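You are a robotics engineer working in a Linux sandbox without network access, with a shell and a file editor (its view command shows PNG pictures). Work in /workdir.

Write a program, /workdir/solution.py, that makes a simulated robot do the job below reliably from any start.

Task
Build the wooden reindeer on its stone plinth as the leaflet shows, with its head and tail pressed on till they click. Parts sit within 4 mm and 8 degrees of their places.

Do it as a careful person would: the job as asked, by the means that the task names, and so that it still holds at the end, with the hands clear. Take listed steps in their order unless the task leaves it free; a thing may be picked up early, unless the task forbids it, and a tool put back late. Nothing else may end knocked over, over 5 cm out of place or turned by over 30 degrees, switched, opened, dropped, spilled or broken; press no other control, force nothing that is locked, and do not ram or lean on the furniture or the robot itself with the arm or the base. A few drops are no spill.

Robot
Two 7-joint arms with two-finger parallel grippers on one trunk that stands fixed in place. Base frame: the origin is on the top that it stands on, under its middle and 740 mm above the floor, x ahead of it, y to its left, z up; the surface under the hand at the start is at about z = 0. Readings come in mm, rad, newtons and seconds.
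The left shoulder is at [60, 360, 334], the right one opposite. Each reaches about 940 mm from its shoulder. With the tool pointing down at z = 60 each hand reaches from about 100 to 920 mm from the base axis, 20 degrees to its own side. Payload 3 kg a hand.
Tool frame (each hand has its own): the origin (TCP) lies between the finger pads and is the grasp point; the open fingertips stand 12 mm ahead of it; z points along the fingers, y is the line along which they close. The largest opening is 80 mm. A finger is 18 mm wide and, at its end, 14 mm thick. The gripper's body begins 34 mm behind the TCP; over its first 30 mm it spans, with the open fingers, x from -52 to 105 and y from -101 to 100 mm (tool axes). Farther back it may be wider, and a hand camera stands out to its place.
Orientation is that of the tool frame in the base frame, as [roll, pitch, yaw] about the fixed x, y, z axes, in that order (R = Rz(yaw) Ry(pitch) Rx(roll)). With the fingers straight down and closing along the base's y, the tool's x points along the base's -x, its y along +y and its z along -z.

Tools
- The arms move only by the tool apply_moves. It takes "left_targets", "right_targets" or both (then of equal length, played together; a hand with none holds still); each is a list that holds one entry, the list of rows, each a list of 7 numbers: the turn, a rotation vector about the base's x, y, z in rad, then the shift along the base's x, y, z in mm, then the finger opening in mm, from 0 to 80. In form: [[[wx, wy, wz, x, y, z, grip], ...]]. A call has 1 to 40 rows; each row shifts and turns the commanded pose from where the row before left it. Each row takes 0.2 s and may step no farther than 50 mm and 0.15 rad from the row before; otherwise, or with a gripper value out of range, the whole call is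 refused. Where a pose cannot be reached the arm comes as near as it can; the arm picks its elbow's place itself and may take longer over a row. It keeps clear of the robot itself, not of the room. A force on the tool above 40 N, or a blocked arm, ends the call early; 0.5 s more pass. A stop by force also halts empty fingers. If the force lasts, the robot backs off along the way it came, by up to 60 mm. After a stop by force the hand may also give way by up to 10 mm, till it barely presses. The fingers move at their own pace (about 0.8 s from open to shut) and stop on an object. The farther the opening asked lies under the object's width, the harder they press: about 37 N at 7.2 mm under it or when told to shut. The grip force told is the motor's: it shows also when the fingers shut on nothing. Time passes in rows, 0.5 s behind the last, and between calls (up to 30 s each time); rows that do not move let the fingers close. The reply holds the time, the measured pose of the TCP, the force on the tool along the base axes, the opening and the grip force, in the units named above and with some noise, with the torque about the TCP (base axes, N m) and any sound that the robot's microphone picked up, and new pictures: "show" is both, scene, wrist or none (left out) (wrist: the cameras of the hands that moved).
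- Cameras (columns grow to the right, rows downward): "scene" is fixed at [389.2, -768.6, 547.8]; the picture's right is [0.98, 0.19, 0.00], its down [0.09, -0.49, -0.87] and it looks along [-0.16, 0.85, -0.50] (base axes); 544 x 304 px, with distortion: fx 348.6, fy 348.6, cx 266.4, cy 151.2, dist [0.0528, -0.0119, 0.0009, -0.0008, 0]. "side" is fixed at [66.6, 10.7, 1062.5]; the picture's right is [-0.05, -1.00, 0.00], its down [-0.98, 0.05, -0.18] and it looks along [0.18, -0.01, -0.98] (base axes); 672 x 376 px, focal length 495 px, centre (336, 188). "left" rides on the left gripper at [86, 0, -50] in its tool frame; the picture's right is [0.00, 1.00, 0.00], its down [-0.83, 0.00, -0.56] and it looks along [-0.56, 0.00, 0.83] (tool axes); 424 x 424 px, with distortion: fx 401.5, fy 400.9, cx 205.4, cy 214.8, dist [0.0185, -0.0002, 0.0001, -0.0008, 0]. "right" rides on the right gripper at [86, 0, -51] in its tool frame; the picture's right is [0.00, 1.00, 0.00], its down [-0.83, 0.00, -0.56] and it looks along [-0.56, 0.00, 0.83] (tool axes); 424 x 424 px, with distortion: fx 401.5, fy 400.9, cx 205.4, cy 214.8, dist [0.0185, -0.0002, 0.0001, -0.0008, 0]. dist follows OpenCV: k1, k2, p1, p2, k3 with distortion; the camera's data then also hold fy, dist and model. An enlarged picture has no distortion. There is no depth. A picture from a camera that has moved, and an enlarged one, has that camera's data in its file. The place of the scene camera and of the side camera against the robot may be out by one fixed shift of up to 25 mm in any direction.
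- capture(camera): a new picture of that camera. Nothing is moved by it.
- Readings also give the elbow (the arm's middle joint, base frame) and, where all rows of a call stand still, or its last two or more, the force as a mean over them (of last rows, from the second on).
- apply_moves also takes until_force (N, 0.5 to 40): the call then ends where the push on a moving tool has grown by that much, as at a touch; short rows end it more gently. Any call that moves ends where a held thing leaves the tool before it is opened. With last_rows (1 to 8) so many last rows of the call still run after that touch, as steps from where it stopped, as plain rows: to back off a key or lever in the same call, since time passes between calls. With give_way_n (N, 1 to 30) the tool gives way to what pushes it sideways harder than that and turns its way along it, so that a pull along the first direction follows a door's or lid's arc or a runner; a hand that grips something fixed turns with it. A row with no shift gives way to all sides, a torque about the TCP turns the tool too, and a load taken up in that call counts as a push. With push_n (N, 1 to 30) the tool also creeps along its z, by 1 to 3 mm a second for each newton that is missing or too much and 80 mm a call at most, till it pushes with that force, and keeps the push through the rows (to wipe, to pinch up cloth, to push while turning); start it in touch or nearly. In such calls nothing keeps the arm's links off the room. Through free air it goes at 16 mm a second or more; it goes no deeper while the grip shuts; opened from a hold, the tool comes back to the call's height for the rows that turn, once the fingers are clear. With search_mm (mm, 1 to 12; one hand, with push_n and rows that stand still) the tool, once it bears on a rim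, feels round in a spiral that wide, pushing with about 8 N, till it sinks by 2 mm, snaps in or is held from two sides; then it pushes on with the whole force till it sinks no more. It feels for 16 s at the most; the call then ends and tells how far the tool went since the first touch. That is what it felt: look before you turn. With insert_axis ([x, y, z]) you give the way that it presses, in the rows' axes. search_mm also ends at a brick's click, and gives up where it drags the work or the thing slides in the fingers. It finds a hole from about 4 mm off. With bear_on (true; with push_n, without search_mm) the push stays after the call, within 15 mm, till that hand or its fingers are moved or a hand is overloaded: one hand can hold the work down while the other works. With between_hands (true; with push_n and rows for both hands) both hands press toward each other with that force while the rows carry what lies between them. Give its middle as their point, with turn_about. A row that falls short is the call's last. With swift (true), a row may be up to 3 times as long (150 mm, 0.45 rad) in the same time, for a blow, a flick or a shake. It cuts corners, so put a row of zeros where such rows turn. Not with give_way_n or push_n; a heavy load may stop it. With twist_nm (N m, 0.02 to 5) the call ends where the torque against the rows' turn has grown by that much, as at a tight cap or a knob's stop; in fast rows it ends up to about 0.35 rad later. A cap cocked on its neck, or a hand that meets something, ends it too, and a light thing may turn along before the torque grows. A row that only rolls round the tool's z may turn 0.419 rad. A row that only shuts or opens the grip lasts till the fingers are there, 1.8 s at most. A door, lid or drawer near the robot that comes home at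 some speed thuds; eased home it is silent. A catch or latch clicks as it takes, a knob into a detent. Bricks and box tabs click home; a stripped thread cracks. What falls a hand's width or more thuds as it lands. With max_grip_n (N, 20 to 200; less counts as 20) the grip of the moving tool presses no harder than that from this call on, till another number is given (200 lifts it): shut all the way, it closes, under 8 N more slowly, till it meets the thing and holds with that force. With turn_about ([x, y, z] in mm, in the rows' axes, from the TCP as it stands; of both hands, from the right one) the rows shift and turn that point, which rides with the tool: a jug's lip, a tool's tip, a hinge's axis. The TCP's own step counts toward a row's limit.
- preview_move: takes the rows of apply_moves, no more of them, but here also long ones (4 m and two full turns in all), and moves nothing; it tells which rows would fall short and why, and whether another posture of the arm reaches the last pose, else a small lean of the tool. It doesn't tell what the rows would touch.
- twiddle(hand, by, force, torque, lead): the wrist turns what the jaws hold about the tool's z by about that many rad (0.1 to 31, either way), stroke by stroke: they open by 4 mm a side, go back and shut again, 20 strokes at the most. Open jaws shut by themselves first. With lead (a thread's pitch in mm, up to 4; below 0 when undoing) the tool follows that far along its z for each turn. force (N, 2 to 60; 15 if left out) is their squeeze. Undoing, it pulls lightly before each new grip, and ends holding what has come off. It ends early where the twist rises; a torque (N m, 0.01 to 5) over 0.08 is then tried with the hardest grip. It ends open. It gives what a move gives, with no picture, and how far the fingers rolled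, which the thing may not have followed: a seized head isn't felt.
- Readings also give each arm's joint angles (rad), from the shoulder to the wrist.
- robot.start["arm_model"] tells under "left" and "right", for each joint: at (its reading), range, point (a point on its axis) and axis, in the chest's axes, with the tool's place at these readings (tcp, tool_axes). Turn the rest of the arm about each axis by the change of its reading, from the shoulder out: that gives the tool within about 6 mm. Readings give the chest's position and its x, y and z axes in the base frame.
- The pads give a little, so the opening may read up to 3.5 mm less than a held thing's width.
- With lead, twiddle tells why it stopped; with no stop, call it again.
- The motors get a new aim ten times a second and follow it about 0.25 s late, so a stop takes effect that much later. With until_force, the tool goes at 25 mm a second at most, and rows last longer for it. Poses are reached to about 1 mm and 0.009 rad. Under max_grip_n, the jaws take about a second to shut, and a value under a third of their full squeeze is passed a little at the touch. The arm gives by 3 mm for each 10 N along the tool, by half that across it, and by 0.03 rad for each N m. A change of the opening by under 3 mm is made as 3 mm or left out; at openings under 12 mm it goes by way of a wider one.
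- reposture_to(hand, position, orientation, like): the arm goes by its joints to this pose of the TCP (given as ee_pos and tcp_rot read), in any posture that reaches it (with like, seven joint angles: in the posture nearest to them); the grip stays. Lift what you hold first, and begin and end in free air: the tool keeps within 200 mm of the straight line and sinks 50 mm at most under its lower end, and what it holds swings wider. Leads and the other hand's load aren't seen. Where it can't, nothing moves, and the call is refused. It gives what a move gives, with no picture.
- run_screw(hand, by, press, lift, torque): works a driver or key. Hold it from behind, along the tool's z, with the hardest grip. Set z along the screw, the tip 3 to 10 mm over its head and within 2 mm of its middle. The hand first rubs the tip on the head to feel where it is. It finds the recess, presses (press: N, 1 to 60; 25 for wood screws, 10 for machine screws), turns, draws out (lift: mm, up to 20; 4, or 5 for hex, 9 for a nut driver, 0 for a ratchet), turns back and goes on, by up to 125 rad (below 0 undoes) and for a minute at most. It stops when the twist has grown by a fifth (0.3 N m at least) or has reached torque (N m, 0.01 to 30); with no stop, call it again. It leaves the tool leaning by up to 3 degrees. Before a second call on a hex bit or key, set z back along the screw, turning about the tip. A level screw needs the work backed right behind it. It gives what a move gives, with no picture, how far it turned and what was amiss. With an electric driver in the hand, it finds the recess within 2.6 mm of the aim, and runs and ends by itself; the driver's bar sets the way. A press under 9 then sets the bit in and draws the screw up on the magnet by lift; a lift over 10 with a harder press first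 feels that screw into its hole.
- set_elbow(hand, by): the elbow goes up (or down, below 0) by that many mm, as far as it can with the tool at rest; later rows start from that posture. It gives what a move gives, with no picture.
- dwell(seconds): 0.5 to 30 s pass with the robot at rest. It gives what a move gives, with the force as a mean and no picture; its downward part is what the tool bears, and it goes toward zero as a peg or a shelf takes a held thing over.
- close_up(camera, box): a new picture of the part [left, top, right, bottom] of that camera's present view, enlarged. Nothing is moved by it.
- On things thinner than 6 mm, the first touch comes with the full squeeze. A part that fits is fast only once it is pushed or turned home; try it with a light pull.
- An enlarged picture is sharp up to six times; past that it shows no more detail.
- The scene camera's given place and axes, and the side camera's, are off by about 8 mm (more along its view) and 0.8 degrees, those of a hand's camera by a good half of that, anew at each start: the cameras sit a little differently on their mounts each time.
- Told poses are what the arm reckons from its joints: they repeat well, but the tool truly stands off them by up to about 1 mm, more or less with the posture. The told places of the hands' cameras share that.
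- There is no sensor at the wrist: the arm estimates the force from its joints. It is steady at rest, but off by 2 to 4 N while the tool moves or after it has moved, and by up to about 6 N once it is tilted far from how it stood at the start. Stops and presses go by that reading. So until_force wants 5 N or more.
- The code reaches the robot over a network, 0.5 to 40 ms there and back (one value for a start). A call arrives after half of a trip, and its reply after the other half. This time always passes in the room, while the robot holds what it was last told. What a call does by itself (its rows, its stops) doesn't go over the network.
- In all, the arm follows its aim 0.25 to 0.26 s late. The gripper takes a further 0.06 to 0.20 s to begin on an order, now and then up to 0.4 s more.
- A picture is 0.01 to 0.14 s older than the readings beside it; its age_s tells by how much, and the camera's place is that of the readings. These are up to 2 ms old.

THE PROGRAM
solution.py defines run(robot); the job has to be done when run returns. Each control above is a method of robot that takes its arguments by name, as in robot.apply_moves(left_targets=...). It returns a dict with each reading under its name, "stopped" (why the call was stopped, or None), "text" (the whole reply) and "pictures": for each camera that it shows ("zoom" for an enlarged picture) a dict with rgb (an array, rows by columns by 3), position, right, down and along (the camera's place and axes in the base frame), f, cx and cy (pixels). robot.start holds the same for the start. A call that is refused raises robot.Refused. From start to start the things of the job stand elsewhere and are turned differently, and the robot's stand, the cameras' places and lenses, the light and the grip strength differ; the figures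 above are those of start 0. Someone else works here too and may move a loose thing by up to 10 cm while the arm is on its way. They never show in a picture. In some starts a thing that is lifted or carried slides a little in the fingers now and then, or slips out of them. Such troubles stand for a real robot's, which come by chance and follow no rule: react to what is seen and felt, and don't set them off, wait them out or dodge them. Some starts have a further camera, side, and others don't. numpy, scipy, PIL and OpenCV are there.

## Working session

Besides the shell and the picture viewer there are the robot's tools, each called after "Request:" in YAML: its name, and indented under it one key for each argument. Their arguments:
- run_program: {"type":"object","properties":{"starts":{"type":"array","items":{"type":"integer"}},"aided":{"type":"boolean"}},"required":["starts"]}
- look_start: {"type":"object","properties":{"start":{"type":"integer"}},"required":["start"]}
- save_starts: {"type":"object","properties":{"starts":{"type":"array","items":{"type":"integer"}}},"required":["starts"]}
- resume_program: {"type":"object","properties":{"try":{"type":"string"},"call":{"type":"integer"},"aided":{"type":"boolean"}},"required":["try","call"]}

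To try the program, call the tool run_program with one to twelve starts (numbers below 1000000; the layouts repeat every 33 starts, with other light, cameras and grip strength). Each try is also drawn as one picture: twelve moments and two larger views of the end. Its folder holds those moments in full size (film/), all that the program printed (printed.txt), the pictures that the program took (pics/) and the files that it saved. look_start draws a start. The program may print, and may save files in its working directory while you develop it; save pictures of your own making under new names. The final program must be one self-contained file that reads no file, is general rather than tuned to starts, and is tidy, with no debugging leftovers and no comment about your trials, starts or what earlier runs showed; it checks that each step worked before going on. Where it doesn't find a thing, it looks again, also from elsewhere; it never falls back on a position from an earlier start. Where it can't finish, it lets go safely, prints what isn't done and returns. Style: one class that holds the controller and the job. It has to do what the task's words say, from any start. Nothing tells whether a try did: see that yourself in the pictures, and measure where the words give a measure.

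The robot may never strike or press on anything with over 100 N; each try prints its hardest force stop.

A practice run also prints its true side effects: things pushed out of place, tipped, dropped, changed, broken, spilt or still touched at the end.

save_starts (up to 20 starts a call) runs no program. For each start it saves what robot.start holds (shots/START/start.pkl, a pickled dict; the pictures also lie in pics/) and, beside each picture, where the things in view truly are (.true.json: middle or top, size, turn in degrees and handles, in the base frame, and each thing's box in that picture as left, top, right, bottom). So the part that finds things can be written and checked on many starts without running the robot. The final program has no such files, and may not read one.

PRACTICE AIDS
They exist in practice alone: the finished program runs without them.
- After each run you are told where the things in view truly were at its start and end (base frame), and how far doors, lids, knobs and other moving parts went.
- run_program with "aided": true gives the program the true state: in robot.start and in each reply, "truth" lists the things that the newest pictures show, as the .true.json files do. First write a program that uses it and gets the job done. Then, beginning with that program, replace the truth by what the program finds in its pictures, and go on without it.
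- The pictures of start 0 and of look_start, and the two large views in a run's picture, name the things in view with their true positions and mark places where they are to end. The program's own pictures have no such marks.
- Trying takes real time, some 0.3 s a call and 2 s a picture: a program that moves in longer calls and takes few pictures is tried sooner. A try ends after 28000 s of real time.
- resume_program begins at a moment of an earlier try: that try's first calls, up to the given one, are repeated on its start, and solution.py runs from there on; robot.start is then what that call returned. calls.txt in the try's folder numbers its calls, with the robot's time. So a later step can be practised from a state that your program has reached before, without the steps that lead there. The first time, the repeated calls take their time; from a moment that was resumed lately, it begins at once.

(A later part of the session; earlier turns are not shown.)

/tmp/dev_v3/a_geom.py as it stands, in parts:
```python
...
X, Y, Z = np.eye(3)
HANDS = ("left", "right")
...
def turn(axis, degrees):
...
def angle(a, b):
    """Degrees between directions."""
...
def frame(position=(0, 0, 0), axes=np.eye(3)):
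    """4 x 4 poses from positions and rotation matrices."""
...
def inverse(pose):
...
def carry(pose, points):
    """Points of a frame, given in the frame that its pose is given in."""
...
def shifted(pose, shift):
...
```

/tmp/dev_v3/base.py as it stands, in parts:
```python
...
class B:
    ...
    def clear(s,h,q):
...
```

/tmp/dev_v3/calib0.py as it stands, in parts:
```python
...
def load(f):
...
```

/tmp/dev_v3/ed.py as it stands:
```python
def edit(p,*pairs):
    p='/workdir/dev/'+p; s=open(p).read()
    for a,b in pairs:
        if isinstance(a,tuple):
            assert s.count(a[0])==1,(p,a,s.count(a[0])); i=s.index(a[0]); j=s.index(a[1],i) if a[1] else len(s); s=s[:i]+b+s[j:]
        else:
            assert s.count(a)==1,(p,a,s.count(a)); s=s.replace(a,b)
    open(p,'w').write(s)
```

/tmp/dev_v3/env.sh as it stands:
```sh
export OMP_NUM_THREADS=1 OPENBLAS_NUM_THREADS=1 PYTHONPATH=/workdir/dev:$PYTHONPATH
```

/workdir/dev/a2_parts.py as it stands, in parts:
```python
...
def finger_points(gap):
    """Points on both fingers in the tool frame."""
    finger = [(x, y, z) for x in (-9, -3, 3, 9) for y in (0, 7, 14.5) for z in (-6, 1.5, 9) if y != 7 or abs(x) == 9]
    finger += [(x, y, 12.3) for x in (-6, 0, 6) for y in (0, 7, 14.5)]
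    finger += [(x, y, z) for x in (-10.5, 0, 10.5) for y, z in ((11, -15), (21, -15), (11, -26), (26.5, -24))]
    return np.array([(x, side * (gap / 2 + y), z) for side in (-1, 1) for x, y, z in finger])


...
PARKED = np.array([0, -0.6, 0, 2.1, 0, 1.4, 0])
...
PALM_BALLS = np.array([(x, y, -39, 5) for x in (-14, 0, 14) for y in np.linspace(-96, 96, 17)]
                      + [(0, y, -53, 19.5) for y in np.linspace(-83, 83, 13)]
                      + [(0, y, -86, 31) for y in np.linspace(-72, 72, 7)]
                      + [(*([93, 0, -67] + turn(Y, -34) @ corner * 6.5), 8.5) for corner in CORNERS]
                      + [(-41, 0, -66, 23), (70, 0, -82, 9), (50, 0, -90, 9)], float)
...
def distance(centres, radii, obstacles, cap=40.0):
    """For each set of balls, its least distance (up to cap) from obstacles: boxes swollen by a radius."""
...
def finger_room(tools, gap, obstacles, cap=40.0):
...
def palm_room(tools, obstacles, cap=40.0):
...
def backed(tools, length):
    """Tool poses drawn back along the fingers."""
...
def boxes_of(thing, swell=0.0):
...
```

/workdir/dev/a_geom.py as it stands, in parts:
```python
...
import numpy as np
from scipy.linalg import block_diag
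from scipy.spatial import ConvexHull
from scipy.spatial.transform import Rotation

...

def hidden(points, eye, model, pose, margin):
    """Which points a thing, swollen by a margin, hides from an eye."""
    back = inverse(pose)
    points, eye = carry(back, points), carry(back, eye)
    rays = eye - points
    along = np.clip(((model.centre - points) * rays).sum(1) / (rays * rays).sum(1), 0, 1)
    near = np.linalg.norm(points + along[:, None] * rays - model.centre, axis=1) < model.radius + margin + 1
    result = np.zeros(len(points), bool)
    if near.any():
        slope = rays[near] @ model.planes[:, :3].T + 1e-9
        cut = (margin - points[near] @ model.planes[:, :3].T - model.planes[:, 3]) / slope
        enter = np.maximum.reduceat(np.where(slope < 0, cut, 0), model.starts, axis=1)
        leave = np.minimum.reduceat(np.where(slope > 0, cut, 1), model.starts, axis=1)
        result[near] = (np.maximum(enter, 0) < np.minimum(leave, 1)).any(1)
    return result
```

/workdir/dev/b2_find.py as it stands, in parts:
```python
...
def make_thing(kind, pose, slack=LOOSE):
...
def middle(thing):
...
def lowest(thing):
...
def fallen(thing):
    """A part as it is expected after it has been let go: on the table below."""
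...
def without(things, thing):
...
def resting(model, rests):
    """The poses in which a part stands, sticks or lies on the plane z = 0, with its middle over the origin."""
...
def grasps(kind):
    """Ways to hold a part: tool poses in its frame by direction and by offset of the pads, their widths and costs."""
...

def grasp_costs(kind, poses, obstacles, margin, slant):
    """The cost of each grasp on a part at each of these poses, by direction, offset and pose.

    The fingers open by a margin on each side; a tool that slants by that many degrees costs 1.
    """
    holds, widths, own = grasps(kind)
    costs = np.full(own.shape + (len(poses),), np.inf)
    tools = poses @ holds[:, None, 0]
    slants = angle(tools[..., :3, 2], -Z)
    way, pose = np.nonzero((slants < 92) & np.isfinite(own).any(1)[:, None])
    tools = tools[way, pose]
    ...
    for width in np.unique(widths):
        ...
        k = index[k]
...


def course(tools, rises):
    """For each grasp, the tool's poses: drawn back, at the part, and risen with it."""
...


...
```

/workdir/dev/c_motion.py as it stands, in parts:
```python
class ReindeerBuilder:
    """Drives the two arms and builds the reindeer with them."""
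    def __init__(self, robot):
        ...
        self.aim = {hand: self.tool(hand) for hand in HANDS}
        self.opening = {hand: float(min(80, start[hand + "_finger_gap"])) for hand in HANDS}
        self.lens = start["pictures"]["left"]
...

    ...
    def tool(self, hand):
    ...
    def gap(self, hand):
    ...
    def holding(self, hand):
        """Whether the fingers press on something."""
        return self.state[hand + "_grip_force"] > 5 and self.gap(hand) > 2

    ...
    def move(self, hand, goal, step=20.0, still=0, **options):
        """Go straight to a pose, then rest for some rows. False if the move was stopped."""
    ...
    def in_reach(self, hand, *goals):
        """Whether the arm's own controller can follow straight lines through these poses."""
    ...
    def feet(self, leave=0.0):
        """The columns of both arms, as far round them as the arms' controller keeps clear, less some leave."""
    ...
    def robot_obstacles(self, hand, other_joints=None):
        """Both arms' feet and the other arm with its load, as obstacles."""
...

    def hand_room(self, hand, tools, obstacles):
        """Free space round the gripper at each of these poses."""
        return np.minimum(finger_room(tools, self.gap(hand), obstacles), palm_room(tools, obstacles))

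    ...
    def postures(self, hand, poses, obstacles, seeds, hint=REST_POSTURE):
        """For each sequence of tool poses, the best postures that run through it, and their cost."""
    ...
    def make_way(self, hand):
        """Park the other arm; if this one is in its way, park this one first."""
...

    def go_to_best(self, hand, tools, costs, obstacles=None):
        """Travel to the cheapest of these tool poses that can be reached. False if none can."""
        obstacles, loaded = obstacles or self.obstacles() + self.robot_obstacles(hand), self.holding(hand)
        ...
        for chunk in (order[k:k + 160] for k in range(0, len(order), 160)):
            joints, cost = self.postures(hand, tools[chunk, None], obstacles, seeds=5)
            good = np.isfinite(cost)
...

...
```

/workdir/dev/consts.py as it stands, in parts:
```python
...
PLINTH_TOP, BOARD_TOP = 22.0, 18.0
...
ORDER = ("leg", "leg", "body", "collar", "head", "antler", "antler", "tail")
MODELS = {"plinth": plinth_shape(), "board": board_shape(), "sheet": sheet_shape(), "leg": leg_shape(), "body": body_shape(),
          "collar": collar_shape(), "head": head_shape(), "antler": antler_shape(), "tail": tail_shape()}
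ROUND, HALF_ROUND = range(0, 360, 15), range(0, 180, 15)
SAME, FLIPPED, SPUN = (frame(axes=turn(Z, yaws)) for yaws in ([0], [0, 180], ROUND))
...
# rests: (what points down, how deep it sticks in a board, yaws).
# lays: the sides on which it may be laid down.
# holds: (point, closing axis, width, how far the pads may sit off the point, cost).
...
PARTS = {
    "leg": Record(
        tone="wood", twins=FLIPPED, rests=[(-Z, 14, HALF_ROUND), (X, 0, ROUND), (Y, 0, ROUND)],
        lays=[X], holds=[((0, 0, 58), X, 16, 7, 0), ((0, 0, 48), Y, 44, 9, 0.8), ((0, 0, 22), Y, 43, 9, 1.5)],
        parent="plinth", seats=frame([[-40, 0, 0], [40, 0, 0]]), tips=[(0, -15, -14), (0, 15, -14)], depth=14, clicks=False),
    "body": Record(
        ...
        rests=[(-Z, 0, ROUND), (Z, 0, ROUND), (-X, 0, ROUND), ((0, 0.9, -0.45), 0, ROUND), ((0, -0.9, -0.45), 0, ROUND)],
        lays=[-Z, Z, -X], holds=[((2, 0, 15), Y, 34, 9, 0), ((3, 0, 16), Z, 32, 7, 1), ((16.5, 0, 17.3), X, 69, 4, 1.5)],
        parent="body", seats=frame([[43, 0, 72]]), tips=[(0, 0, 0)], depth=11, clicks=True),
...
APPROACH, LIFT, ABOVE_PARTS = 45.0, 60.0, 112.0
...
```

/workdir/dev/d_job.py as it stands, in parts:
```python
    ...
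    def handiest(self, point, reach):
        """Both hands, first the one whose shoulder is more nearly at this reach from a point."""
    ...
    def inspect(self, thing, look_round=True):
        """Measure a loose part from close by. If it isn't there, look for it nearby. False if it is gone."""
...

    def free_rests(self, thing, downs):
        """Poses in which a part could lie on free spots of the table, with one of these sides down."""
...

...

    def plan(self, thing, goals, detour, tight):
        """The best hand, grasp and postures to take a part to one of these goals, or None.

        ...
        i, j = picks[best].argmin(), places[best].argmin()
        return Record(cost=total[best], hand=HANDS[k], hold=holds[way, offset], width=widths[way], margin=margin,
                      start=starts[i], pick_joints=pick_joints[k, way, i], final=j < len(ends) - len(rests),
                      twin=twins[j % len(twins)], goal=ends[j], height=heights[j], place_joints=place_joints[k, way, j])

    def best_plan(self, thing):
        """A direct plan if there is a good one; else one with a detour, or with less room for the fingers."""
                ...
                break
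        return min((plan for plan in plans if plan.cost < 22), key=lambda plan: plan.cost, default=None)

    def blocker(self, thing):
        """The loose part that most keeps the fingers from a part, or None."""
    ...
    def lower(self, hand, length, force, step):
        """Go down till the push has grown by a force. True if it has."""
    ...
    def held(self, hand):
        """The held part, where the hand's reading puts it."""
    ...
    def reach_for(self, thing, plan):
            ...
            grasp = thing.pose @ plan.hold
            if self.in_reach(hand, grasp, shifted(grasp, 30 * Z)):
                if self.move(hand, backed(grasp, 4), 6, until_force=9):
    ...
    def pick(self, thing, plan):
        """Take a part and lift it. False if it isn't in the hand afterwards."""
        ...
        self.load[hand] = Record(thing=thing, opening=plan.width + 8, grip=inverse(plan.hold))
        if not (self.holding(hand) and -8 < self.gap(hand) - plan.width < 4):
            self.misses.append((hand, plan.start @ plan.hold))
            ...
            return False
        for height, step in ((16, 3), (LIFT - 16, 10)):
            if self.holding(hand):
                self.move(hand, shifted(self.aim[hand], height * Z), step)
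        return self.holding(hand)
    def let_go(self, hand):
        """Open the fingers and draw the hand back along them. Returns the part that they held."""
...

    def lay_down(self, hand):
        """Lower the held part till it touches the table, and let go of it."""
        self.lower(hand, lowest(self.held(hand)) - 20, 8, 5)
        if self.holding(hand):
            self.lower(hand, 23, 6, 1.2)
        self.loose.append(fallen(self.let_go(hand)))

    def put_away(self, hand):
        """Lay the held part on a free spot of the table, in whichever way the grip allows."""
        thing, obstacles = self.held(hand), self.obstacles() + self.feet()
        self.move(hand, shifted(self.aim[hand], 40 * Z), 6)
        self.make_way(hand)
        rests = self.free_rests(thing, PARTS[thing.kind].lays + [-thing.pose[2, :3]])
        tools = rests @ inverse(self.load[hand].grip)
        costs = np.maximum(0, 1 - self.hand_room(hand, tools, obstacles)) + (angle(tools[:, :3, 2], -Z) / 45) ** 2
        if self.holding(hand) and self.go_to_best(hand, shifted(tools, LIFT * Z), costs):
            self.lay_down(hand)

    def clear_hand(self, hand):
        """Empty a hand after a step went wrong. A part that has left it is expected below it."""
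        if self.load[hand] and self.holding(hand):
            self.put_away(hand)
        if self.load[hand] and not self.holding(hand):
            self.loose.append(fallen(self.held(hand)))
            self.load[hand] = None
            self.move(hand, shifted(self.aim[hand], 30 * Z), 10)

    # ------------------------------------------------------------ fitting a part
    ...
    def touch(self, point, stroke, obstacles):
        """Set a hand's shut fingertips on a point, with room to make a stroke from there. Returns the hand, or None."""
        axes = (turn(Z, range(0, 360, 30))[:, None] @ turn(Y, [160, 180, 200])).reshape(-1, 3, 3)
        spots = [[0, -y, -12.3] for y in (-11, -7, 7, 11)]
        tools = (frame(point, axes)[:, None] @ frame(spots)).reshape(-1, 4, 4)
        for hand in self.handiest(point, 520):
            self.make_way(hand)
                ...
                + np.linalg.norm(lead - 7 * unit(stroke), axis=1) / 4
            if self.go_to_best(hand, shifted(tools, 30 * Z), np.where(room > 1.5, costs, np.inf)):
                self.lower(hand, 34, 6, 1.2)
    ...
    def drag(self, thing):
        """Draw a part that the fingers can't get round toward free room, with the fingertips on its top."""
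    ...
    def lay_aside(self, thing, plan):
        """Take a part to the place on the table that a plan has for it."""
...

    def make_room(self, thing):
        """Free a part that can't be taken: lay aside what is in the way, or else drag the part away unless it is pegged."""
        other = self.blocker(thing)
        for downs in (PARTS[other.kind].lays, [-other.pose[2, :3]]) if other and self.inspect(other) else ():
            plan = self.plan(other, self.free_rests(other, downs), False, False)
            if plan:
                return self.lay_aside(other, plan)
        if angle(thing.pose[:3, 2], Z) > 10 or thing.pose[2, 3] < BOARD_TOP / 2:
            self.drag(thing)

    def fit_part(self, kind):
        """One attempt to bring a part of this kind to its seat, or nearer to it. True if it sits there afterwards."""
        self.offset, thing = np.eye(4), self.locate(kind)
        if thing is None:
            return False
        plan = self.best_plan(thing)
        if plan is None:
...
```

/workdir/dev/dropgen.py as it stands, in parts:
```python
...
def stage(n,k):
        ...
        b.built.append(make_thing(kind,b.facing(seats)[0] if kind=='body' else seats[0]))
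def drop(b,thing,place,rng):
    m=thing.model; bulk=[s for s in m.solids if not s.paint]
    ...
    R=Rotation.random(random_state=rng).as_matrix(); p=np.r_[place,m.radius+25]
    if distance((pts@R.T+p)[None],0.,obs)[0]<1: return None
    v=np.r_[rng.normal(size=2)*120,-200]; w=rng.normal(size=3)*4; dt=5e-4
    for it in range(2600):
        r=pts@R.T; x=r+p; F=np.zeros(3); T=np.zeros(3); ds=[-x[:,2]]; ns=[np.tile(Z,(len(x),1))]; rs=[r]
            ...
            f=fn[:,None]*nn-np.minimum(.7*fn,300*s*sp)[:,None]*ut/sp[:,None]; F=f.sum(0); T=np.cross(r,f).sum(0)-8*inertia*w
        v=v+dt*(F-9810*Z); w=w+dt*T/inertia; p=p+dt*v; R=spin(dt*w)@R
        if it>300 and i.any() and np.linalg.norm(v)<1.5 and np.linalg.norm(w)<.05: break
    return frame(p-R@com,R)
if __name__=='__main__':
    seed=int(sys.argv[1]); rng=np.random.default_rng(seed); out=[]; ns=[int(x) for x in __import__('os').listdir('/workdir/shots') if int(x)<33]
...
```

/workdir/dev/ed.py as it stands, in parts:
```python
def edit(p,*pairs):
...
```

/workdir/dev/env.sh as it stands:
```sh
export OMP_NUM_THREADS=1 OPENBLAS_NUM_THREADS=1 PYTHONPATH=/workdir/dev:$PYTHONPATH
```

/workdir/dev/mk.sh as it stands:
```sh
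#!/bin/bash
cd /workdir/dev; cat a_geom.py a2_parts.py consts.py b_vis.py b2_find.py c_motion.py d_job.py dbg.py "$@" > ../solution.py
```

```bash
cd /workdir; . dev/env.sh; pkill -f droptest; cp /tmp/d1.txt /tmp/d1_old.txt; cp /tmp/d2.txt /tmp/d2_old.txt; cp -r dev /tmp/dev_v4; cat dev/ed.py; cat > /tmp/e1.py <<'E'
from ed import edit
edit('a_geom.py',
('from scipy.linalg import block_diag\n','from scipy.linalg import block_diag\nfrom scipy.ndimage import maximum_filter\n'),
('def hidden(points, eye','''def chords(model, points, rays, margin=0.0):
    """Where lines enter and leave each convex piece of a model that is swollen by a margin, in lengths of their rays."""
    slope = rays @ model.planes[:, :3].T + 1e-9
    cut = (margin - points @ model.planes[:, :3].T - model.planes[:, 3]) / slope
    return (np.maximum.reduceat(np.where(slope < 0, cut, -np.inf), model.starts, axis=1),
            np.minimum.reduceat(np.where(slope > 0, cut, np.inf), model.starts, axis=1))


def hidden(points, eye'''),
(('        slope = rays[near] @','        result[near] = (np.maximum(enter'),'        enter, leave = chords(model, points[near], rays[near], margin)\n'))
edit('a2_parts.py',
('''    """Points on both fingers in the tool frame."""''','''    """Points on both fingers in the tool frame, at one opening or at each of many."""'''),
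('''    return np.array([(x, side * (gap / 2 + y), z) for side in (-1, 1) for x, y, z in finger])''',
'''    points = finger + np.multiply.outer(gap / 2, Y[None])
    return np.concatenate([points * [1, -1, 1], points], -2)'''))
edit('consts.py',
('# lays: the sides on which it may be laid down.','# lays: the sides on which it may be laid down, the handiest first.'),
('lays=[-Z, Z, -X]','lays=[-Z, -X, Z]'),
('BLUSH = ','''# Ways to slant a downward tool about its level closing axis.
SLANTS = np.arange(-60, 61, 15)

BLUSH = '''))
edit('b2_find.py',
(('def grasp_costs(','def course('),'''def crowding(tools, widths, obstacles, margin, rise):
    """The cost of grasps for lack of room, on the way in and as the hand rises. The fingers open by a margin a side."""
    costs = np.full(len(tools), np.inf)
    free = finger_room(tools, widths + 2 * margin, obstacles, 1) > 0.9
    tools, widths = tools[free], widths[free]
    fingers = np.minimum.reduce([finger_room(backed(tools, back), widths + 2 * margin, obstacles, 5) for back in (0, 12, 28)]
                                + [finger_room(shifted(tools, up * Z), widths, obstacles, 5) for up in (0, rise / 6)])
    palm = np.minimum.reduce([palm_room(backed(tools, APPROACH), obstacles, 20)]
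                             + [palm_room(shifted(tools, up * Z), obstacles, 20) for up in {0, rise / 3, rise}])
    costs[free] = np.where((fingers > 0.9) & (palm > 2.5), 0.5 * (1 - fingers / 5) ** 2 + 1.5 * (1 - palm / 20) ** 3, np.inf)
    return costs


def grasp_costs(kind, poses, obstacles, margin, slant):
    """The cost of each grasp on a part at each of these poses, by direction, offset and pose.

    A tool that slants by that many degrees costs 1.
    """
    holds, widths, own = grasps(kind)
    costs = np.full(own.shape + (len(poses),), np.inf)
    tools = poses @ holds[:, None, 0]
    slants = angle(tools[..., :3, 2], -Z)
    way, pose = np.nonzero((slants < 92) & np.isfinite(own).any(1)[:, None])
    hopeful = palm_room(tools[way, pose], obstacles, 0) > -8
    k, offset = np.nonzero(np.isfinite(own[way]) & hopeful[:, None])
    way, pose = way[k], pose[k]
    costs[way, offset, pose] = (slants[way, pose] / slant) ** 2 + crowding(
        poses[pose] @ holds[way, offset], widths[way], obstacles, margin, LIFT + 10)
    return costs


def pinches(thing, axes):
    """Places where a tool with these axes could pinch a part just as it lies: tool poses, widths and costs.

    A pinch is good where the pads meet the part on opposite spots, and its surface there is square to them.
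    """
    centre, cell = frame(middle(thing), axes), 1.5
    back = inverse(thing.pose) @ centre
    corners = carry(inverse(back), thing.model.corners)
    xs, zs = (np.arange(corners[:, k].min() - 9, corners[:, k].max() + 9, cell) for k in (0, 2))
    cells = np.stack(np.broadcast_arrays(xs[:, None], 0, zs), -1)
    enter, leave = chords(thing.model, carry(back, cells.reshape(-1, 3)), back[:3, 1])
    sides = np.where(enter < leave, [-enter, leave], -99).max(2).reshape(2, len(xs), len(zs))
    heart, core, pad, rim = (maximum_filter(sides, (1, size, size)) for size in (7, 11, 13, 15))
    widths, way_in = pad.sum(0), np.maximum.accumulate(rim, axis=2)
    costs = ((widths - maximum_filter(sides.sum(0), 11)) / 3) ** 2 + ((way_in - core).max(0) / 1.1) ** 2 \\
        + np.minimum((pad - heart).max(0) / 2, 1.5) + (cells ** 2).sum(2) / 25 ** 2
    good = (widths > 3) & (widths < 73) & (costs < 7) & (np.arange(len(xs)) % 2 == 0)[:, None]
    tools = centre @ frame(cells[good] + np.outer((pad[1] - pad[0])[good] / 2, Y) - 3 * Z)
    return tools, widths[good], np.where(palm_room(tools, boxes_of(thing), 3) > 2, costs[good], np.inf)


def layings(kind, holds):
    """For each hold on a part and each slant of the tool: how high over the table to let go, and the cost.

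    That is low where the part has hardly any way to fall, and comes to rest on a handy side.
    """
    part, downs = PARTS[kind], turn(Y, -SLANTS) @ Z
    hand = np.maximum((finger_points(0) @ downs.T).max(0) + 1, (PALM_BALLS[:, :3] @ downs.T + PALM_BALLS[:, 3:]).max(0) + 4)
    depth = (carry(inverse(holds), MODELS[kind].corners) @ downs.T).max(1)
    sides = np.array(part.lays) @ part.twins[:, :3, :3]
    tilts = angle((downs @ holds[:, :3, :3].transpose(0, 2, 1))[:, :, None, None], sides).min(2)
    rest = ((tilts / 22) ** 2 + 4 * np.arange(len(part.lays))).min(2)
    return np.maximum(depth, hand), np.minimum(rest, 12) + (np.maximum(0, hand - depth) / 5) ** 2 + (SLANTS / 50) ** 2


def downward(yaws, slants):
    """The axes of a downward tool with a level closing axis, by yaw and slant."""
    return turn(Z, yaws)[:, None] @ turn(Y, 180 + np.array(slants))


def pegged(thing):
    """Whether a part stands with its pegs in a board."""
    return angle(thing.pose[:3, 2], Z) < 10 and lowest(thing) < BOARD_TOP - 5 < thing.pose[2, 3] and thing.kind != "collar"


'''))
edit('c_motion.py',
('''    def go_to_best(self, hand, tools, costs, obstacles=None):
        """Travel to the cheapest of these tool poses that can be reached. False if none can."""''',
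'''    def go_to_best(self, hand, tools, costs, obstacles=None, sink=0):
        """Travel to the cheapest of these tool poses that the arm can reach, and sink from by so much. False if none."""'''),
('self.postures(hand, tools[chunk, None], obstacles, seeds=5)','self.postures(hand, shifted(tools[chunk, None], -np.outer(np.unique([0, sink]), Z)), obstacles, 5)'))
edit('d_job.py',
(('    def free_rests(','    def plan('),'''    def free_spots(self, thing):
        """A few roomy spots on the table for a part, if possible far from everything tall."""
        places = np.array([(x, y, 10.0) for x in range(150, 640, 20)
                           for y in range(int(self.bounds.right) + 110, int(self.bounds.left) - 80, 20)])
        room, headroom = (distance(places[:, None] + height * Z, 0.0, self.obstacles(thing)[1:] + self.feet(), 180)
                          for height in (0, 130))
        merit = np.minimum(room, headroom - 50) - np.linalg.norm(places[:, :2] - [350, 0], axis=1) / 50
        merit[room < thing.model.radius + 12] = -np.inf
        spots, least = [], merit.max() - 50
        while len(spots) < 5 and merit.max() > least:
            spots.append(places[merit.argmax()] * [1, 1, 0])
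            merit[np.linalg.norm(places - spots[-1], axis=1) < 110] = -np.inf
        return np.reshape(spots, (-1, 3))

    def free_rests(self, thing, downs):
        """Poses in which a part could lie on free spots of the table, with one of these sides down."""
        poses = resting(thing.model, [(down, 0, range(0, 360, 45)) for down in downs])
        return (frame(self.free_spots(thing)[:, None]) @ poses).reshape(-1, 4, 4)

    def strain(self, thing, tools, rises):
        """By hand and grasp: the arm's effort, and its postures drawn back, at the part, and risen with it."""
        effort, joints = np.zeros((2, len(tools))), np.zeros((2, len(tools), 3, 7))
        for k, hand in enumerate(HANDS if len(tools) else ()):
            joints[k], effort[k] = self.postures(
                hand, course(tools, rises), self.obstacles(thing) + self.robot_obstacles(hand, PARKED),
                seeds=int(np.clip(3000 / len(tools), 6, 40)))
        for hand, miss in self.misses:
            effort[HANDS.index(hand), (np.abs(tools - miss)[:, :3] < [0.4, 0.4, 0.4, 20]).all((1, 2))] += 7
        return effort, joints

    def efforts(self, thing, poses, rises, costs, onward, most):
        """Grasp costs with the arms' effort added, by hand, direction, offset and pose; and the arms' postures.

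        Postures are sought only for so many grasps as promise most with their onward costs.
        """
        holds, bound = grasps(thing.kind)[0], costs + onward[..., None]
        order = np.argsort(bound.min(1), axis=None)[:min(most, np.isfinite(bound.min(1)).sum())]
        way, pose = np.unravel_index(order, bound[:, 0].shape)
        effort = np.full((2,) + bound[:, 0].shape, np.inf)
        joints = np.zeros(effort.shape + (3, 7))
        effort[:, way, pose], joints[:, way, pose] = self.strain(
            thing, poses[pose] @ holds[way, bound[way, :, pose].argmin(1)], rises[pose])
        return costs + effort[:, :, None], joints

'''),
('''width=widths[way], margin=margin,
                      start=starts[i], pick_joints''','''width=widths[way], margin=margin,
                      give=8, lift=LIFT * Z, start=starts[i], pick_joints'''),
('''        return min((plan for plan in plans if plan.cost < 22), key=lambda plan: plan.cost, default=None)
''','''        return min((plan for plan in plans if plan.cost < 16), key=lambda plan: plan.cost, default=None)

    def pinch_plan(self, thing):
        """The best way to pinch a part just as it lies, so as to lay it down in a better way; or None."""
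        found, obstacles = [], self.obstacles(thing) + self.feet(5)
        for axes in downward(HALF_ROUND, SLANTS).reshape(-1, 3, 3):
            tools, widths, costs = pinches(thing, axes)
            order = np.argsort(costs + 99 * (finger_room(tools, widths + 7, obstacles, 1) < 1))[:40]
            for flip in FLIPPED if len(order) else ():
                turned_tools = tools[order] @ flip
                way_out = carry(frame(-np.outer([8, 20, 35], axes[:, 2])) @ thing.pose, thing.model.skin)
                total = costs[order] + crowding(turned_tools, widths[order], obstacles, 3.5, 0) \\
                    + layings(thing.kind, inverse(thing.pose) @ turned_tools)[1].min(1) \\
                    + (angle(axes[:, 2], -Z) / 50) ** 2 + distance(way_out, 0.0, obstacles, 0).min() ** 2
                if total.min() < 30:
                    found.append((turned_tools[total.argmin()], widths[order][total.argmin()], total.min()))
        if not found:
            return None
        tools, widths, costs = map(np.array, zip(*found))
        effort, joints = self.strain(thing, tools, np.zeros(len(tools)))
        k, i = np.unravel_index((costs + effort).argmin(), effort.shape)
        return None if np.isinf(effort[k, i]) else Record(
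            cost=costs[i] + effort[k, i], hand=HANDS[k], hold=inverse(thing.pose) @ tools[i], width=widths[i], margin=3.5,
            give=widths[i], lift=-APPROACH * tools[i, :3, 2], start=thing.pose, pick_joints=joints[k, i])
'''),
('self.in_reach(hand, grasp, shifted(grasp, 30 * Z))','self.in_reach(hand, grasp, shifted(grasp, plan.lift / 2))'),
('-8 < self.gap(hand) - plan.width < 4','-plan.give < self.gap(hand) - plan.width < 4'),
('''        for height, step in ((16, 3), (LIFT - 16, 10)):
            if self.holding(hand):
                self.move(hand, shifted(self.aim[hand], height * Z), step)''','''        for share, step in ((0.27, 3), (0.73, 10)):
            if self.holding(hand):
                self.move(hand, shifted(self.aim[hand], share * plan.lift), step)'''),
(('    def lay_down(','        if self.load[hand] and not self.holding(hand):'),'''    def lay_down(self, hand):
        """Lower the held part till it touches the table or the hand all but does, and let go of it."""
        depth = min(lowest(self.held(hand)) + 3, self.hand_room(hand, self.tool(hand)[None], self.obstacles()[:1], 200)[0])
        self.lower(hand, depth - 23, 8, 5)
        if self.holding(hand):
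            self.lower(hand, 23, 6, 1.2)
        self.loose.append(fallen(self.let_go(hand)))

    def put_away(self, hand):
        """Lay the held part on a free spot of the table, on the handiest side that the grip allows."""
        thing, grip = self.held(hand), self.load[hand].grip
        heights, costs = (array[0] for array in layings(thing.kind, inverse(grip)[None]))
        axes = downward(range(0, 360, 30), SLANTS)
        tools = frame(-(axes @ carry(grip, thing.model.centre)) * [1, 1, 0] + np.outer(heights, Z), axes)
        tools = shifted(tools, self.free_spots(thing)[:, None, None]).reshape(-1, 4, 4)
        self.make_way(hand)
        room = self.hand_room(hand, tools, self.obstacles()[1:] + self.feet())
        costs = np.where(room > 12, np.resize(costs, len(tools)), np.inf)
        if self.holding(hand) and self.go_to_best(hand, shifted(tools, LIFT * Z), costs, sink=LIFT):
            self.lay_down(hand)

    def clear_hand(self, hand):
        """Empty a hand after a step went wrong. A part that has left it is expected below it."""
        if self.load[hand] and self.holding(hand):
            self.move(hand, shifted(self.aim[hand], 40 * Z), 6)
            self.put_away(hand)
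'''),
(('        axes = (turn(Z, range(0, 360, 30))[:, None] @ turn(Y, [160','        for hand in self.handiest(point, 520)'),'''        slants = np.array([-40, -20, 0, 20, 40])
        tips = [[(-slant / 6, y, 12.3) for y in (-11, -7, 7, 11)] for slant in slants]
        tools = (frame(point, downward(range(0, 360, 30), slants))[:, :, None] @ inverse(frame(tips))).reshape(-1, 4, 4)
'''),
('np.where(room > 1.5, costs, np.inf)):','np.where(room > 1.5, costs, np.inf), sink=30):'),
(('    def make_room(','    def fit_part('),'''    def make_room(self, thing):
        """Help a part that can't be taken to its seat: pinch it and lay it elsewhere, clear its way, or drag it clear."""
        plan = None if pegged(thing) else self.pinch_plan(thing)
        if plan:
            if self.pick(thing, plan):
                self.put_away(plan.hand)
            return self.clear_hand(plan.hand)
        other = self.blocker(thing)
        for downs in (PARTS[other.kind].lays, [-other.pose[2, :3]]) if other and self.inspect(other) else ():
            plan = self.plan(other, self.free_rests(other, downs), False, False)
            if plan:
                return self.lay_aside(other, plan)
        if not pegged(thing):
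            self.drag(thing)

'''))
edit('c_motion.py',
('''    def hand_room(self, hand, tools, obstacles):
        """Free space round the gripper at each of these poses."""
        return np.minimum(finger_room(tools, self.gap(hand), obstacles), palm_room(tools, obstacles))''',
'''    def hand_room(self, hand, tools, obstacles, cap=40.0):
        """Free space round the gripper at each of these poses."""
        return np.minimum(finger_room(tools, self.gap(hand), obstacles, cap), palm_room(tools, obstacles, cap))'''))
E
python3 /tmp/e1.py; ./dev/mk.sh; python3 -c "
import solution as S, numpy as np
np.set_printoptions(suppress=True,precision=2)
A=S.downward([0],S.SLANTS)[0]
print(np.abs((A.transpose(0,2,1)@-S.Z)-S.turn(S.Y,-S.SLANTS)@S.Z).max())
print(S.downward([0],[40])[0,0]@[-40/6,0,0])
"
```

```text
def edit(p,*pairs):
    p='/workdir/dev/'+p; s=open(p).read()
    for a,b in pairs:
        key=a[0] if isinstance(a,tuple) else a
        if s.count(key)!=1: print('EDIT FAILED',p,repr(key[:70]),s.count(key)); continue
        if isinstance(a,tuple):
            i=s.index(a[0]); j=s.index(a[1],i) if a[1] else len(s); s=s[:i]+b+s[j:]
        else: s=s.replace(a,b)
    open(p,'w').write(s)
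4.440892098500626e-16
[ 5.11  0.   -4.29]
```

```bash
cd /workdir; . dev/env.sh; python3 - <<'E'
from ed import edit
edit('dropgen.py',
('def drop(b,thing,place,rng):','def drop(b,thing,place,rng,pose=None,push=None):'),
('''    if distance((pts@R.T+p)[None],0.,obs)[0]<1: return None
    v=np.r_[rng.normal(size=2)*120,-200]; w=rng.normal(size=3)*4; dt=5e-4
''','''    if pose is None and distance((pts@R.T+p)[None],0.,obs)[0]<1: return None
    v=np.r_[rng.normal(size=2)*120,-200]; w=rng.normal(size=3)*4; dt=5e-4
    if pose is not None: R=pose[:3,:3]; p=carry(pose,com); v=v*0; w=w*0; p0=p
'''),
('''        v=v+dt*(F-9810*Z)''','''        if push is not None and it<900: F=F+np.clip(8000*(p0+push*it/900-p)-100*v,-15000,15000)*[1,1,0]
        v=v+dt*(F-9810*Z)'''),
('if it>300 and','if it>300+900*(push is not None) and'))
E
cat > dev/droptest.py <<'E'
"""Plans (without a robot) from dropped poses; prints the steps needed."""
from dropgen import *
RNG=np.random.default_rng(0)
class Dry(ReindeerBuilder):
    def inspect(s,t,*a): return True
    def make_way(s,h): pass
    def jaws(s,h,o): s.state=dict(s.state,**{h+'_finger_gap':o}); s.opening[h]=o
    def move(s,h,goal,*a,**k): s.aim[h]=goal; return True
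    def lower(s,h,length,*a): s.aim[h]=shifted(s.aim[h],-length*Z); return True
    def in_reach(s,*a): return True
    def tool(s,h): return s.aim[h]
    def travel(s,h,q,pose=None): s.aim[h]=pose; s.note+=' %s%.0f'%(h[0],angle(pose[:3,2],-Z)); return True
    def lay_aside(s,t,plan): s.note+=' lay(%s %s%.0f)'%(t.kind[:2],plan.hand[0],plan.cost); t.pose=plan.goal
    def pick(s,t,plan):
        h=plan.hand; s.note+=' pinch(%s%.0f w%.0f s%.0f)'%(h[0],plan.cost,plan.width,angle(plan.lift,Z)); s.aim[h]=shifted(plan.start@plan.hold,plan.lift); s.jaws(h,plan.width)
        s.state[h+'_grip_force']=30; s.loose=without(s.loose,t); s.load[h]=Record(thing=t,opening=plan.width+8,grip=inverse(plan.hold)); return True
    def lay_down(s,h):
        t=s.held(h); depth=min(lowest(t),s.hand_room(h,s.tool(h)[None],s.obstacles()[:1],200)[0]); t.pose=shifted(t.pose,-depth*Z)
        s.load[h]=None; s.state[h+'_grip_force']=0; s.loose.append(t); fall=lowest(t); t.pose=drop(s,t,middle(t)[:2],RNG,t.pose); s.note+=' ->%s f%.0f'%((-t.pose[2,:3]).round(1),fall)
    def drag(s,t):
        p=t.pose; ReindeerBuilder.drag(s,t); push=2*(t.pose-p)[:3,3]
        if push.any(): t.pose=drop(s,t,middle(t)[:2],RNG,p,push); s.note+='DRAG%.0f'%np.linalg.norm((t.pose-p)[:3,3])
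def trial(n,k,pose,most=7):
    b,t=stage(n,k); t.pose=pose; b.__class__=Dry; b.note=''
    for h in HANDS: b.state[h+'_grip_force']=0; b.load[h]=None
    for step in range(most):
        plan=b.best_plan(t)
        if plan is None:
            before=b.note; b.make_room(t)
            if b.note==before or any(b.load.values()): return False,b.note+' STUCK'
        elif plan.final: return True,b.note+' go(%s%.0f)'%(plan.hand[0],plan.cost)
        else: b.lay_aside(t,plan)
    return False,b.note+' ENDLESS'
def describe(n,k,pose):
    t=make_thing(ORDER[k],pose); return 'n%d %s at %s low %.0f down %s'%(n,t.kind,middle(t).round(),lowest(t),(-pose[2,:3]).round(2))
if __name__=='__main__':
    cs=pickle.load(open('/workdir/dev/drops%s.pkl'%sys.argv[1],'rb'))
    for i in map(int,sys.argv[2:]) if sys.argv[2:] else range(len(cs)):
        t0=time.time(); ok,note=trial(*cs[i]); print(re.sub(r'\s+',' ',' '.join(map(str,['OK' if ok else 'BAD',sys.argv[1],i,describe(*cs[i]),note,'%.0fs'%(time.time()-t0)]))),flush=True)
E
for k in 1 2; do timeout 560 python3 dev/droptest.py $k $(grep BAD /tmp/d${k}_old.txt | cut -d' ' -f3) > /tmp/d$k.txt 2>&1 & done; wait; cat /tmp/d1.txt /tmp/d2.txt
```

```text
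OK 1 9 n20 leg at [287. -9. 18.] low -0 down [ 0.76 -0.64 0. ] pinch(r2 w33 s0) r30 ->[ 1. 0. -0.] f0 go(l5) 19s
OK 1 10 n7 leg at [173. 306. 7.] low -0 down [ 1. -0. -0.02] pinch(r8 w19 s45) r30 ->[ 1. 0. -0.] f0 go(r6) 16s
OK 1 14 n7 head at [366. -51. 38.] low 22 down [0.01 0. 1. ] pinch(l9 w22 s30) l45 ->[-1. 0. 0.] f0 go(l8) 52s
OK 1 23 n14 head at [ 179. -223. 17.] low -0 down [ 0.34 -0.92 -0.18] pinch(r6 w71 s45) r30 ->[ 0. 0. -1.] f-0 go(r0) 35s
OK 1 40 n26 head at [ 204. -106. 17.] low -0 down [ 0.34 -0.92 -0.19] pinch(l5 w39 s15) l45 ->[ 0. 0. -1.] f-0 go(r1) 35s
OK 1 41 n3 head at [ 228. -165. 17.] low -0 down [ 0.34 -0.92 -0.18] pinch(r5 w70 s45) r15 ->[ 0. 0. -1.] f0 go(r0) 40s
OK 1 45 n10 leg at [ 352. -160. 16.] low -0 down [0.97 0.02 0.22] pinch(r5 w43 s15) r15 ->[ 1. 0. -0.] f-0 go(r7) 18s
OK 1 46 n32 leg at [353. 172. 29.] low -0 down [-0.13 0.95 0.28] pinch(l5 w34 s30) l45 ->[ 1. 0. -0.] f0 lay(le r7) go(r5) 25s
OK 1 50 n27 head at [249. -66. 16.] low -0 down [0.02 0. 1. ] pinch(l8 w34 s0) l60 ->[ 0. -0. 1.] f0 pinch(l9 w70 s15) l15 ->[ 0. -0. 1.] f0 pinch(l6 w34 s45) l30 ->[-1. 0. 0.] f0 go(l6) 98s
BAD 1 54 n8 leg at [163. 437. 52.] low 15 down [0.03 0.78 0.63] lay(le l5) STUCK 49s
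OK 2 1 n9 leg at [448. 107. 16.] low -0 down [0.91 0.42 0.03] pinch(l6 w13 s15) l15 ->[ 1. 0. -0.] f0 go(r6) 18s
OK 2 4 n25 head at [ 307. -184. 16.] low -0 down [ 0.02 -0. 1. ] pinch(r7 w34 s30) r45 ->[-1. 0. 0.] f0 lay(he r7) go(l4) 52s
OK 2 5 n14 head at [267. -80. 56.] low 22 down [-1. 0. 0.] pinch(l3 w35 s30) l45 ->[ 0. 0. -1.] f0 go(r1) 39s
OK 2 13 n8 head at [ 244. -142. 35.] low 18 down [ 0.34 0.92 -0.19] pinch(l6 w39 s15) l45 ->[ 0. 0. -1.] f0 go(r0) 35s
OK 2 26 n23 tail at [297. -96. 30.] low 22 down [-0.41 0.91 0.05] pinch(l4 w20 s45) l30 ->[-0.4 0.9 0.1] f0 go(l4) 38s
OK 2 31 n29 head at [ 27. -212. 16.] low -0 down [ 0. 0. -1.] pinch(l3 w70 s30) l30 ->[ 0. 0. -1.] f0 go(r1) 36s
OK 2 33 n29 antler at [ 321. -115. 18.] low -0 down [-0.44 0.88 -0.16] pinch(l10 w73 s30) l30 ->[-1. 0. 0.] f-0 go(l9) 18s
OK 2 35 n8 tail at [315. 70. 13.] low -0 down [ 0.81 0.24 -0.53] lay(ta l10) go(l4) 23s
OK 2 40 n15 head at [ 298. -163. 16.] low -0 down [ 0.02 -0. 1. ] pinch(l9 w34 s15) l15 ->[ 0. -0. 1.] f0 pinch(r6 w34 s30) r45 ->[-1. 0. 0.] f0 go(r5) 65s
OK 2 50 n23 head at [ 289. -411. 34.] low 18 down [ 0.02 -0. 1. ] pinch(r8 w35 s45) r30 ->[-1. -0. -0.] f0 lay(he l6) go(l3) 50s
OK 2 51 n6 antler at [329. -46. 3.] low -0 down [1. 0.01 0.01] pinch(r4 w31 s0) r0 ->[1. 0. 0.] f-0 go(r7) 15s
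BAD 2 52 n24 antler at [318. -64. 3.] low -0 down [-1. 0.01 0.01] pinch(r7 w9 s0) r0 ->[-1. 0. 0.] f0 pinch(r6 w9 s0) r0 ->[-1. 0. 0.] f0 pinch(r6 w9 s0) r0 ->[-1. 0. 0.] f-0 pinch(r6 w9 s0) r0 ->[-1. 0. 0.] f0 pinch(r6 w9 s0) r0 ->[-1. 0. 0.] f0 pinch(r6 w9 s0) r0 ->[-1. 0. 0.] f0 pinch(r6 w9 s0) r0 ->[-1. 0. 0.] f0 ENDLESS 70s
```

```bash
cd /workdir; . dev/env.sh; cat > /tmp/u2.py <<'E'
from droptest import *
for f,i in ((1,54),(2,52)):
    n,k,pose=pickle.load(open('/workdir/dev/drops%s.pkl'%f,'rb'))[i]
    b,t=stage(n,k); t.pose=pose; b.__class__=Dry; b.note=''
    for h in HANDS: b.state[h+'_grip_force']=0; b.load[h]=None
    print(describe(n,k,pose),'plinth',b.built[0].pose[:3,3].round(),b.built[0].pose[:2,0],[(o.kind,middle(o).round()) for o in b.built[1:]],b.bounds.left,b.bounds.far,'sheet',b.sheet.pose[:2,3])
    print(' spots',b.free_spots(t))
    for step in range(2):
        seats=b.seats(t.kind)
        for det,tight in ((0,0),(1,0),(1,1)):
            p=b.plan(t,seats,det,tight); print('  ',det,tight,p and (p.cost.round(1),p.final,p.hand,p.goal[:3,3].round(),p.hold[:3,3].round(),angle((p.goal@p.hold)[:3,2],-Z).round()))
        p=b.best_plan(t)
        if p: b.lay_aside(t,p)
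        else: b.make_room(t)
        print(b.note,middle(t).round())
E
python3 /tmp/u2.py
```

```text
n8 leg at [163. 437.  52.] low 15 down [0.03 0.78 0.63] plinth [364. 177.  22.] [-0.24 -0.97] [] 762 718 sheet [518. 429.]
 spots [[ 530. -308.    0.]
 [ 530. -188.    0.]
 [ 530.   52.    0.]
 [ 550.  -68.    0.]
 [ 190.  132.    0.]]
   0 0 None
   1 0 None
   1 1 None
 lay(le l5) [163. 437.  52.]
   0 0 None
   1 0 None
   1 1 None
 lay(le l5) [163. 437.  52.]
n24 antler at [318. -64.   3.] low -0 down [-1.    0.01  0.01] plinth [388.  30.  22.] [ 1.   -0.05] [('leg', array([348.,  32.,  57.])), ('leg', array([428.,  28.,  57.])), ('body', array([388.,  30., 133.])), ('collar', array([345.,  32., 138.])), ('head', array([329.,  33., 180.])), ('antler', array([346.,   6., 223.]))] 664 718 sheet [519. 311.]
 spots [[350. 254.   0.]
 [350. 374.   0.]
 [350. 494.   0.]
 [250. 194.   0.]
 [570. -86.   0.]]
   0 0 None
   1 0 None
   1 1 None
 pinch(r7 w9 s0) r0 ->[-1.  0.  0.] f0 [570. -86.   3.]
   0 0 None
   1 0 None
   1 1 None
 pinch(r7 w9 s0) r0 ->[-1.  0.  0.] f0 pinch(r6 w9 s0) r0 ->[-1.  0.  0.] f0 [570. -86.   3.]
```

```bash
cd /workdir; . dev/env.sh; cat > /tmp/u3.py <<'E'
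from droptest import *
n,k,pose=pickle.load(open('/workdir/dev/drops2.pkl','rb'))[52]
b,t=stage(n,k); t.pose=pose
holds,widths,own=grasps('antler'); seats=b.seats('antler'); fixed=b.obstacles(t)+b.feet()
gc=grasp_costs('antler',seats,fixed,4,45)
rests=b.free_rests(t,[-X]); pc=grasp_costs('antler',rests,fixed,6,60)
pl,j=b.efforts(t,seats,np.array([70.]),gc,own,1400)
for w in np.flatnonzero(widths<6):
    print(w,holds[w,0,:3,2].round(2),'own %.1f'%own[w].min(),'goal %.1f'%gc[w].min(),'arm',pl[:,w].min((1,2)).round(1),'pick %.1f'%(pc[w]+own[w][:,None]).min(),'both %.1f'%(pc[w].min(1)+own[w]+gc[w].min(1)).min(),(seats[0]@holds[w,0])[:3,2].round(2))
E
python3 /tmp/u3.py
```

```text
48 [0.   0.56 0.83] own inf goal inf arm [inf inf] pick inf both inf [0.03 0.56 0.83]
49 [0.   0.56 0.83] own inf goal inf arm [inf inf] pick inf both inf [0.03 0.56 0.83]
50 [0.26 0.54 0.8 ] own inf goal inf arm [inf inf] pick inf both inf [0.29 0.53 0.8 ]
51 [0.26 0.54 0.8 ] own inf goal inf arm [inf inf] pick inf both inf [0.29 0.53 0.8 ]
52 [0.5  0.49 0.72] own 2.4 goal inf arm [inf inf] pick inf both inf [0.52 0.46 0.72]
53 [0.5  0.49 0.72] own 2.4 goal inf arm [inf inf] pick inf both inf [0.52 0.46 0.72]
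54 [0.71 0.4  0.58] own 2.4 goal inf arm [inf inf] pick inf both inf [0.73 0.36 0.58]
55 [0.71 0.4  0.58] own 2.4 goal inf arm [inf inf] pick inf both inf [0.73 0.36 0.58]
56 [0.87 0.28 0.41] own 2.0 goal inf arm [inf inf] pick inf both inf [0.88 0.24 0.41]
57 [0.87 0.28 0.41] own 2.0 goal inf arm [inf inf] pick inf both inf [0.88 0.24 0.41]
58 [0.97 0.15 0.21] own 2.0 goal inf arm [inf inf] pick inf both inf [0.97 0.1  0.21]
59 [0.97 0.15 0.21] own 2.0 goal inf arm [inf inf] pick inf both inf [0.97 0.1  0.21]
60 [1. 0. 0.] own 2.0 goal 4.2 arm [inf inf] pick inf both inf [ 1.   -0.05  0.  ]
61 [1. 0. 0.] own 2.0 goal inf arm [inf inf] pick inf both inf [ 1.   -0.05  0.  ]
62 [ 0.97 -0.15 -0.21] own 2.0 goal 3.0 arm [6.2 7. ] pick inf both inf [ 0.96 -0.2  -0.21]
63 [ 0.97 -0.15 -0.21] own 2.0 goal 3.1 arm [6.2 4.5] pick inf both inf [ 0.96 -0.2  -0.21]
64 [ 0.87 -0.28 -0.41] own 2.0 goal 2.1 arm [4.6 3.8] pick inf both inf [ 0.85 -0.33 -0.41]
65 [ 0.87 -0.28 -0.41] own 2.0 goal 2.1 arm [4.5 3.6] pick inf both inf [ 0.85 -0.33 -0.41]
66 [ 0.71 -0.4  -0.58] own 2.2 goal 1.5 arm [3.5 2.8] pick inf both inf [ 0.69 -0.44 -0.58]
67 [ 0.71 -0.4  -0.58] own 2.2 goal 1.5 arm [3.4 2.7] pick inf both inf [ 0.69 -0.44 -0.58]
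68 [ 0.5  -0.49 -0.72] own 2.4 goal 1.0 arm [3.7 1.4] pick inf both inf [ 0.47 -0.51 -0.72]
69 [ 0.5  -0.49 -0.72] own 2.4 goal 1.0 arm [inf 1.4] pick inf both inf [ 0.47 -0.51 -0.72]
70 [ 0.26 -0.54 -0.8 ] own inf goal inf arm [inf inf] pick inf both inf [ 0.23 -0.56 -0.8 ]
71 [ 0.26 -0.54 -0.8 ] own inf goal inf arm [inf inf] pick inf both inf [ 0.23 -0.56 -0.8 ]
72 [ 0.   -0.56 -0.83] own inf goal inf arm [inf inf] pick inf both inf [-0.03 -0.56 -0.83]
73 [ 0.   -0.56 -0.83] own inf goal inf arm [inf inf] pick inf both inf [-0.03 -0.56 -0.83]
74 [-0.26 -0.54 -0.8 ] own inf goal inf arm [inf inf] pick inf both inf [-0.29 -0.53 -0.8 ]
75 [-0.26 -0.54 -0.8 ] own inf goal inf arm [inf inf] pick inf both inf [-0.29 -0.53 -0.8 ]
76 [-0.5  -0.49 -0.72] own 2.4 goal inf arm [inf inf] pick inf both inf [-0.52 -0.46 -0.72]
77 [-0.5  -0.49 -0.72] own 2.4 goal inf arm [inf inf] pick inf both inf [-0.52 -0.46 -0.72]
78 [-0.71 -0.4  -0.58] own 2.2 goal 1.5 arm [1.7 2. ] pick inf both inf [-0.73 -0.36 -0.58]
79 [-0.71 -0.4  -0.58] own 2.2 goal 1.5 arm [1.9 2. ] pick 3.9 both inf [-0.73 -0.36 -0.58]
80 [-0.87 -0.28 -0.41] own 2.0 goal 2.2 arm [inf inf] pick 3.6 both 6.1 [-0.88 -0.24 -0.41]
81 [-0.87 -0.28 -0.41] own 2.0 goal 2.2 arm [inf inf] pick 3.4 both 5.9 [-0.88 -0.24 -0.41]
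82 [-0.97 -0.15 -0.21] own 2.0 goal 3.0 arm [inf inf] pick 3.2 both inf [-0.97 -0.1  -0.21]
83 [-0.97 -0.15 -0.21] own 2.0 goal 3.0 arm [inf inf] pick 3.2 both inf [-0.97 -0.1  -0.21]
84 [-1. -0. -0.] own 2.0 goal 4.0 arm [inf inf] pick 2.8 both inf [-1.    0.05 -0.  ]
85 [-1. -0. -0.] own 2.0 goal 4.9 arm [inf inf] pick 2.8 both inf [-1.    0.05 -0.  ]
86 [-0.97  0.15  0.21] own 2.0 goal inf arm [inf inf] pick 3.2 both inf [-0.96  0.2   0.21]
87 [-0.97  0.15  0.21] own 2.0 goal inf arm [inf inf] pick 3.2 both inf [-0.96  0.2   0.21]
88 [-0.87  0.28  0.41] own 2.0 goal inf arm [inf inf] pick 3.4 both inf [-0.85  0.33  0.41]
89 [-0.87  0.28  0.41] own 2.0 goal inf arm [inf inf] pick 3.6 both inf [-0.85  0.33  0.41]
90 [-0.71  0.4   0.58] own 2.4 goal inf arm [inf inf] pick 3.9 both inf [-0.69  0.44  0.58]
91 [-0.71  0.4   0.58] own 2.4 goal inf arm [inf inf] pick inf both inf [-0.69  0.44  0.58]
92 [-0.5   0.49  0.72] own 2.4 goal inf arm [inf inf] pick inf both inf [-0.47  0.51  0.72]
93 [-0.5   0.49  0.72] own 2.4 goal inf arm [inf inf] pick inf both inf [-0.47  0.51  0.72]
94 [-0.26  0.54  0.8 ] own inf goal inf arm [inf inf] pick inf both inf [-0.23  0.56  0.8 ]
95 [-0.26  0.54  0.8 ] own inf goal inf arm [inf inf] pick inf both inf [-0.23  0.56  0.8 ]
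```

```bash
cd /workdir; . dev/env.sh; cat >> /tmp/u3.py <<'E'
w=79
print('own',own[w].reshape(6,5)); print('goal',gc[w,:,0].reshape(6,5)); print('pick',pc[w].min(1).reshape(6,5))
for o in np.flatnonzero(np.isfinite(pc[w].min(1))):
    tool=(seats[0]@holds[w,o])[None]
    print(o,holds[w,o,:3,3],[(x.kind,finger_room(tool,5.2+8,boxes_of(x)).round(1),palm_room(tool,boxes_of(x)).round(1)) for x in b.built[3:]])
E
python3 /tmp/u3.py | tail -24
```

```text
93 [-0.5   0.49  0.72] own 2.4 goal inf arm [inf inf] pick inf both inf [-0.47  0.51  0.72]
94 [-0.26  0.54  0.8 ] own inf goal inf arm [inf inf] pick inf both inf [-0.23  0.56  0.8 ]
95 [-0.26  0.54  0.8 ] own inf goal inf arm [inf inf] pick inf both inf [-0.23  0.56  0.8 ]
own [[ inf  inf  inf  inf  inf]
 [ inf  inf  inf  inf  inf]
 [ inf  inf 2.19  inf  inf]
 [2.28  inf 2.4   inf 2.73]
 [ inf  inf 2.63  inf 2.97]
 [ inf  inf 2.94  inf 3.27]]
goal [[ inf  inf  inf  inf  inf]
 [ inf  inf  inf  inf  inf]
 [ inf  inf 1.75  inf  inf]
 [1.5   inf 1.72  inf  inf]
 [ inf  inf  inf  inf  inf]
 [ inf  inf  inf  inf  inf]]
pick [[ inf  inf  inf  inf  inf]
 [ inf  inf  inf  inf  inf]
 [ inf  inf  inf  inf  inf]
 [ inf  inf  inf  inf  inf]
 [ inf  inf  inf  inf 0.95]
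 [ inf  inf 1.14  inf 0.77]]
24 [10.96  9.4  24.04] [('body', array([32.4]), array([40.])), ('collar', array([40.]), array([40.])), ('head', array([-1.5]), array([39.5])), ('antler', array([8.]), array([30.9]))]
27 [10.04 11.27 26.79] [('body', array([35.6]), array([40.])), ('collar', array([40.]), array([40.])), ('head', array([0.2]), array([40.])), ('antler', array([10.6]), array([32.7]))]
29 [12.16 10.07 25.04] [('body', array([33.8]), array([40.])), ('collar', array([40.]), array([40.])), ('head', array([-0.9]), array([40.])), ('antler', array([9.6]), array([32.6]))]
```

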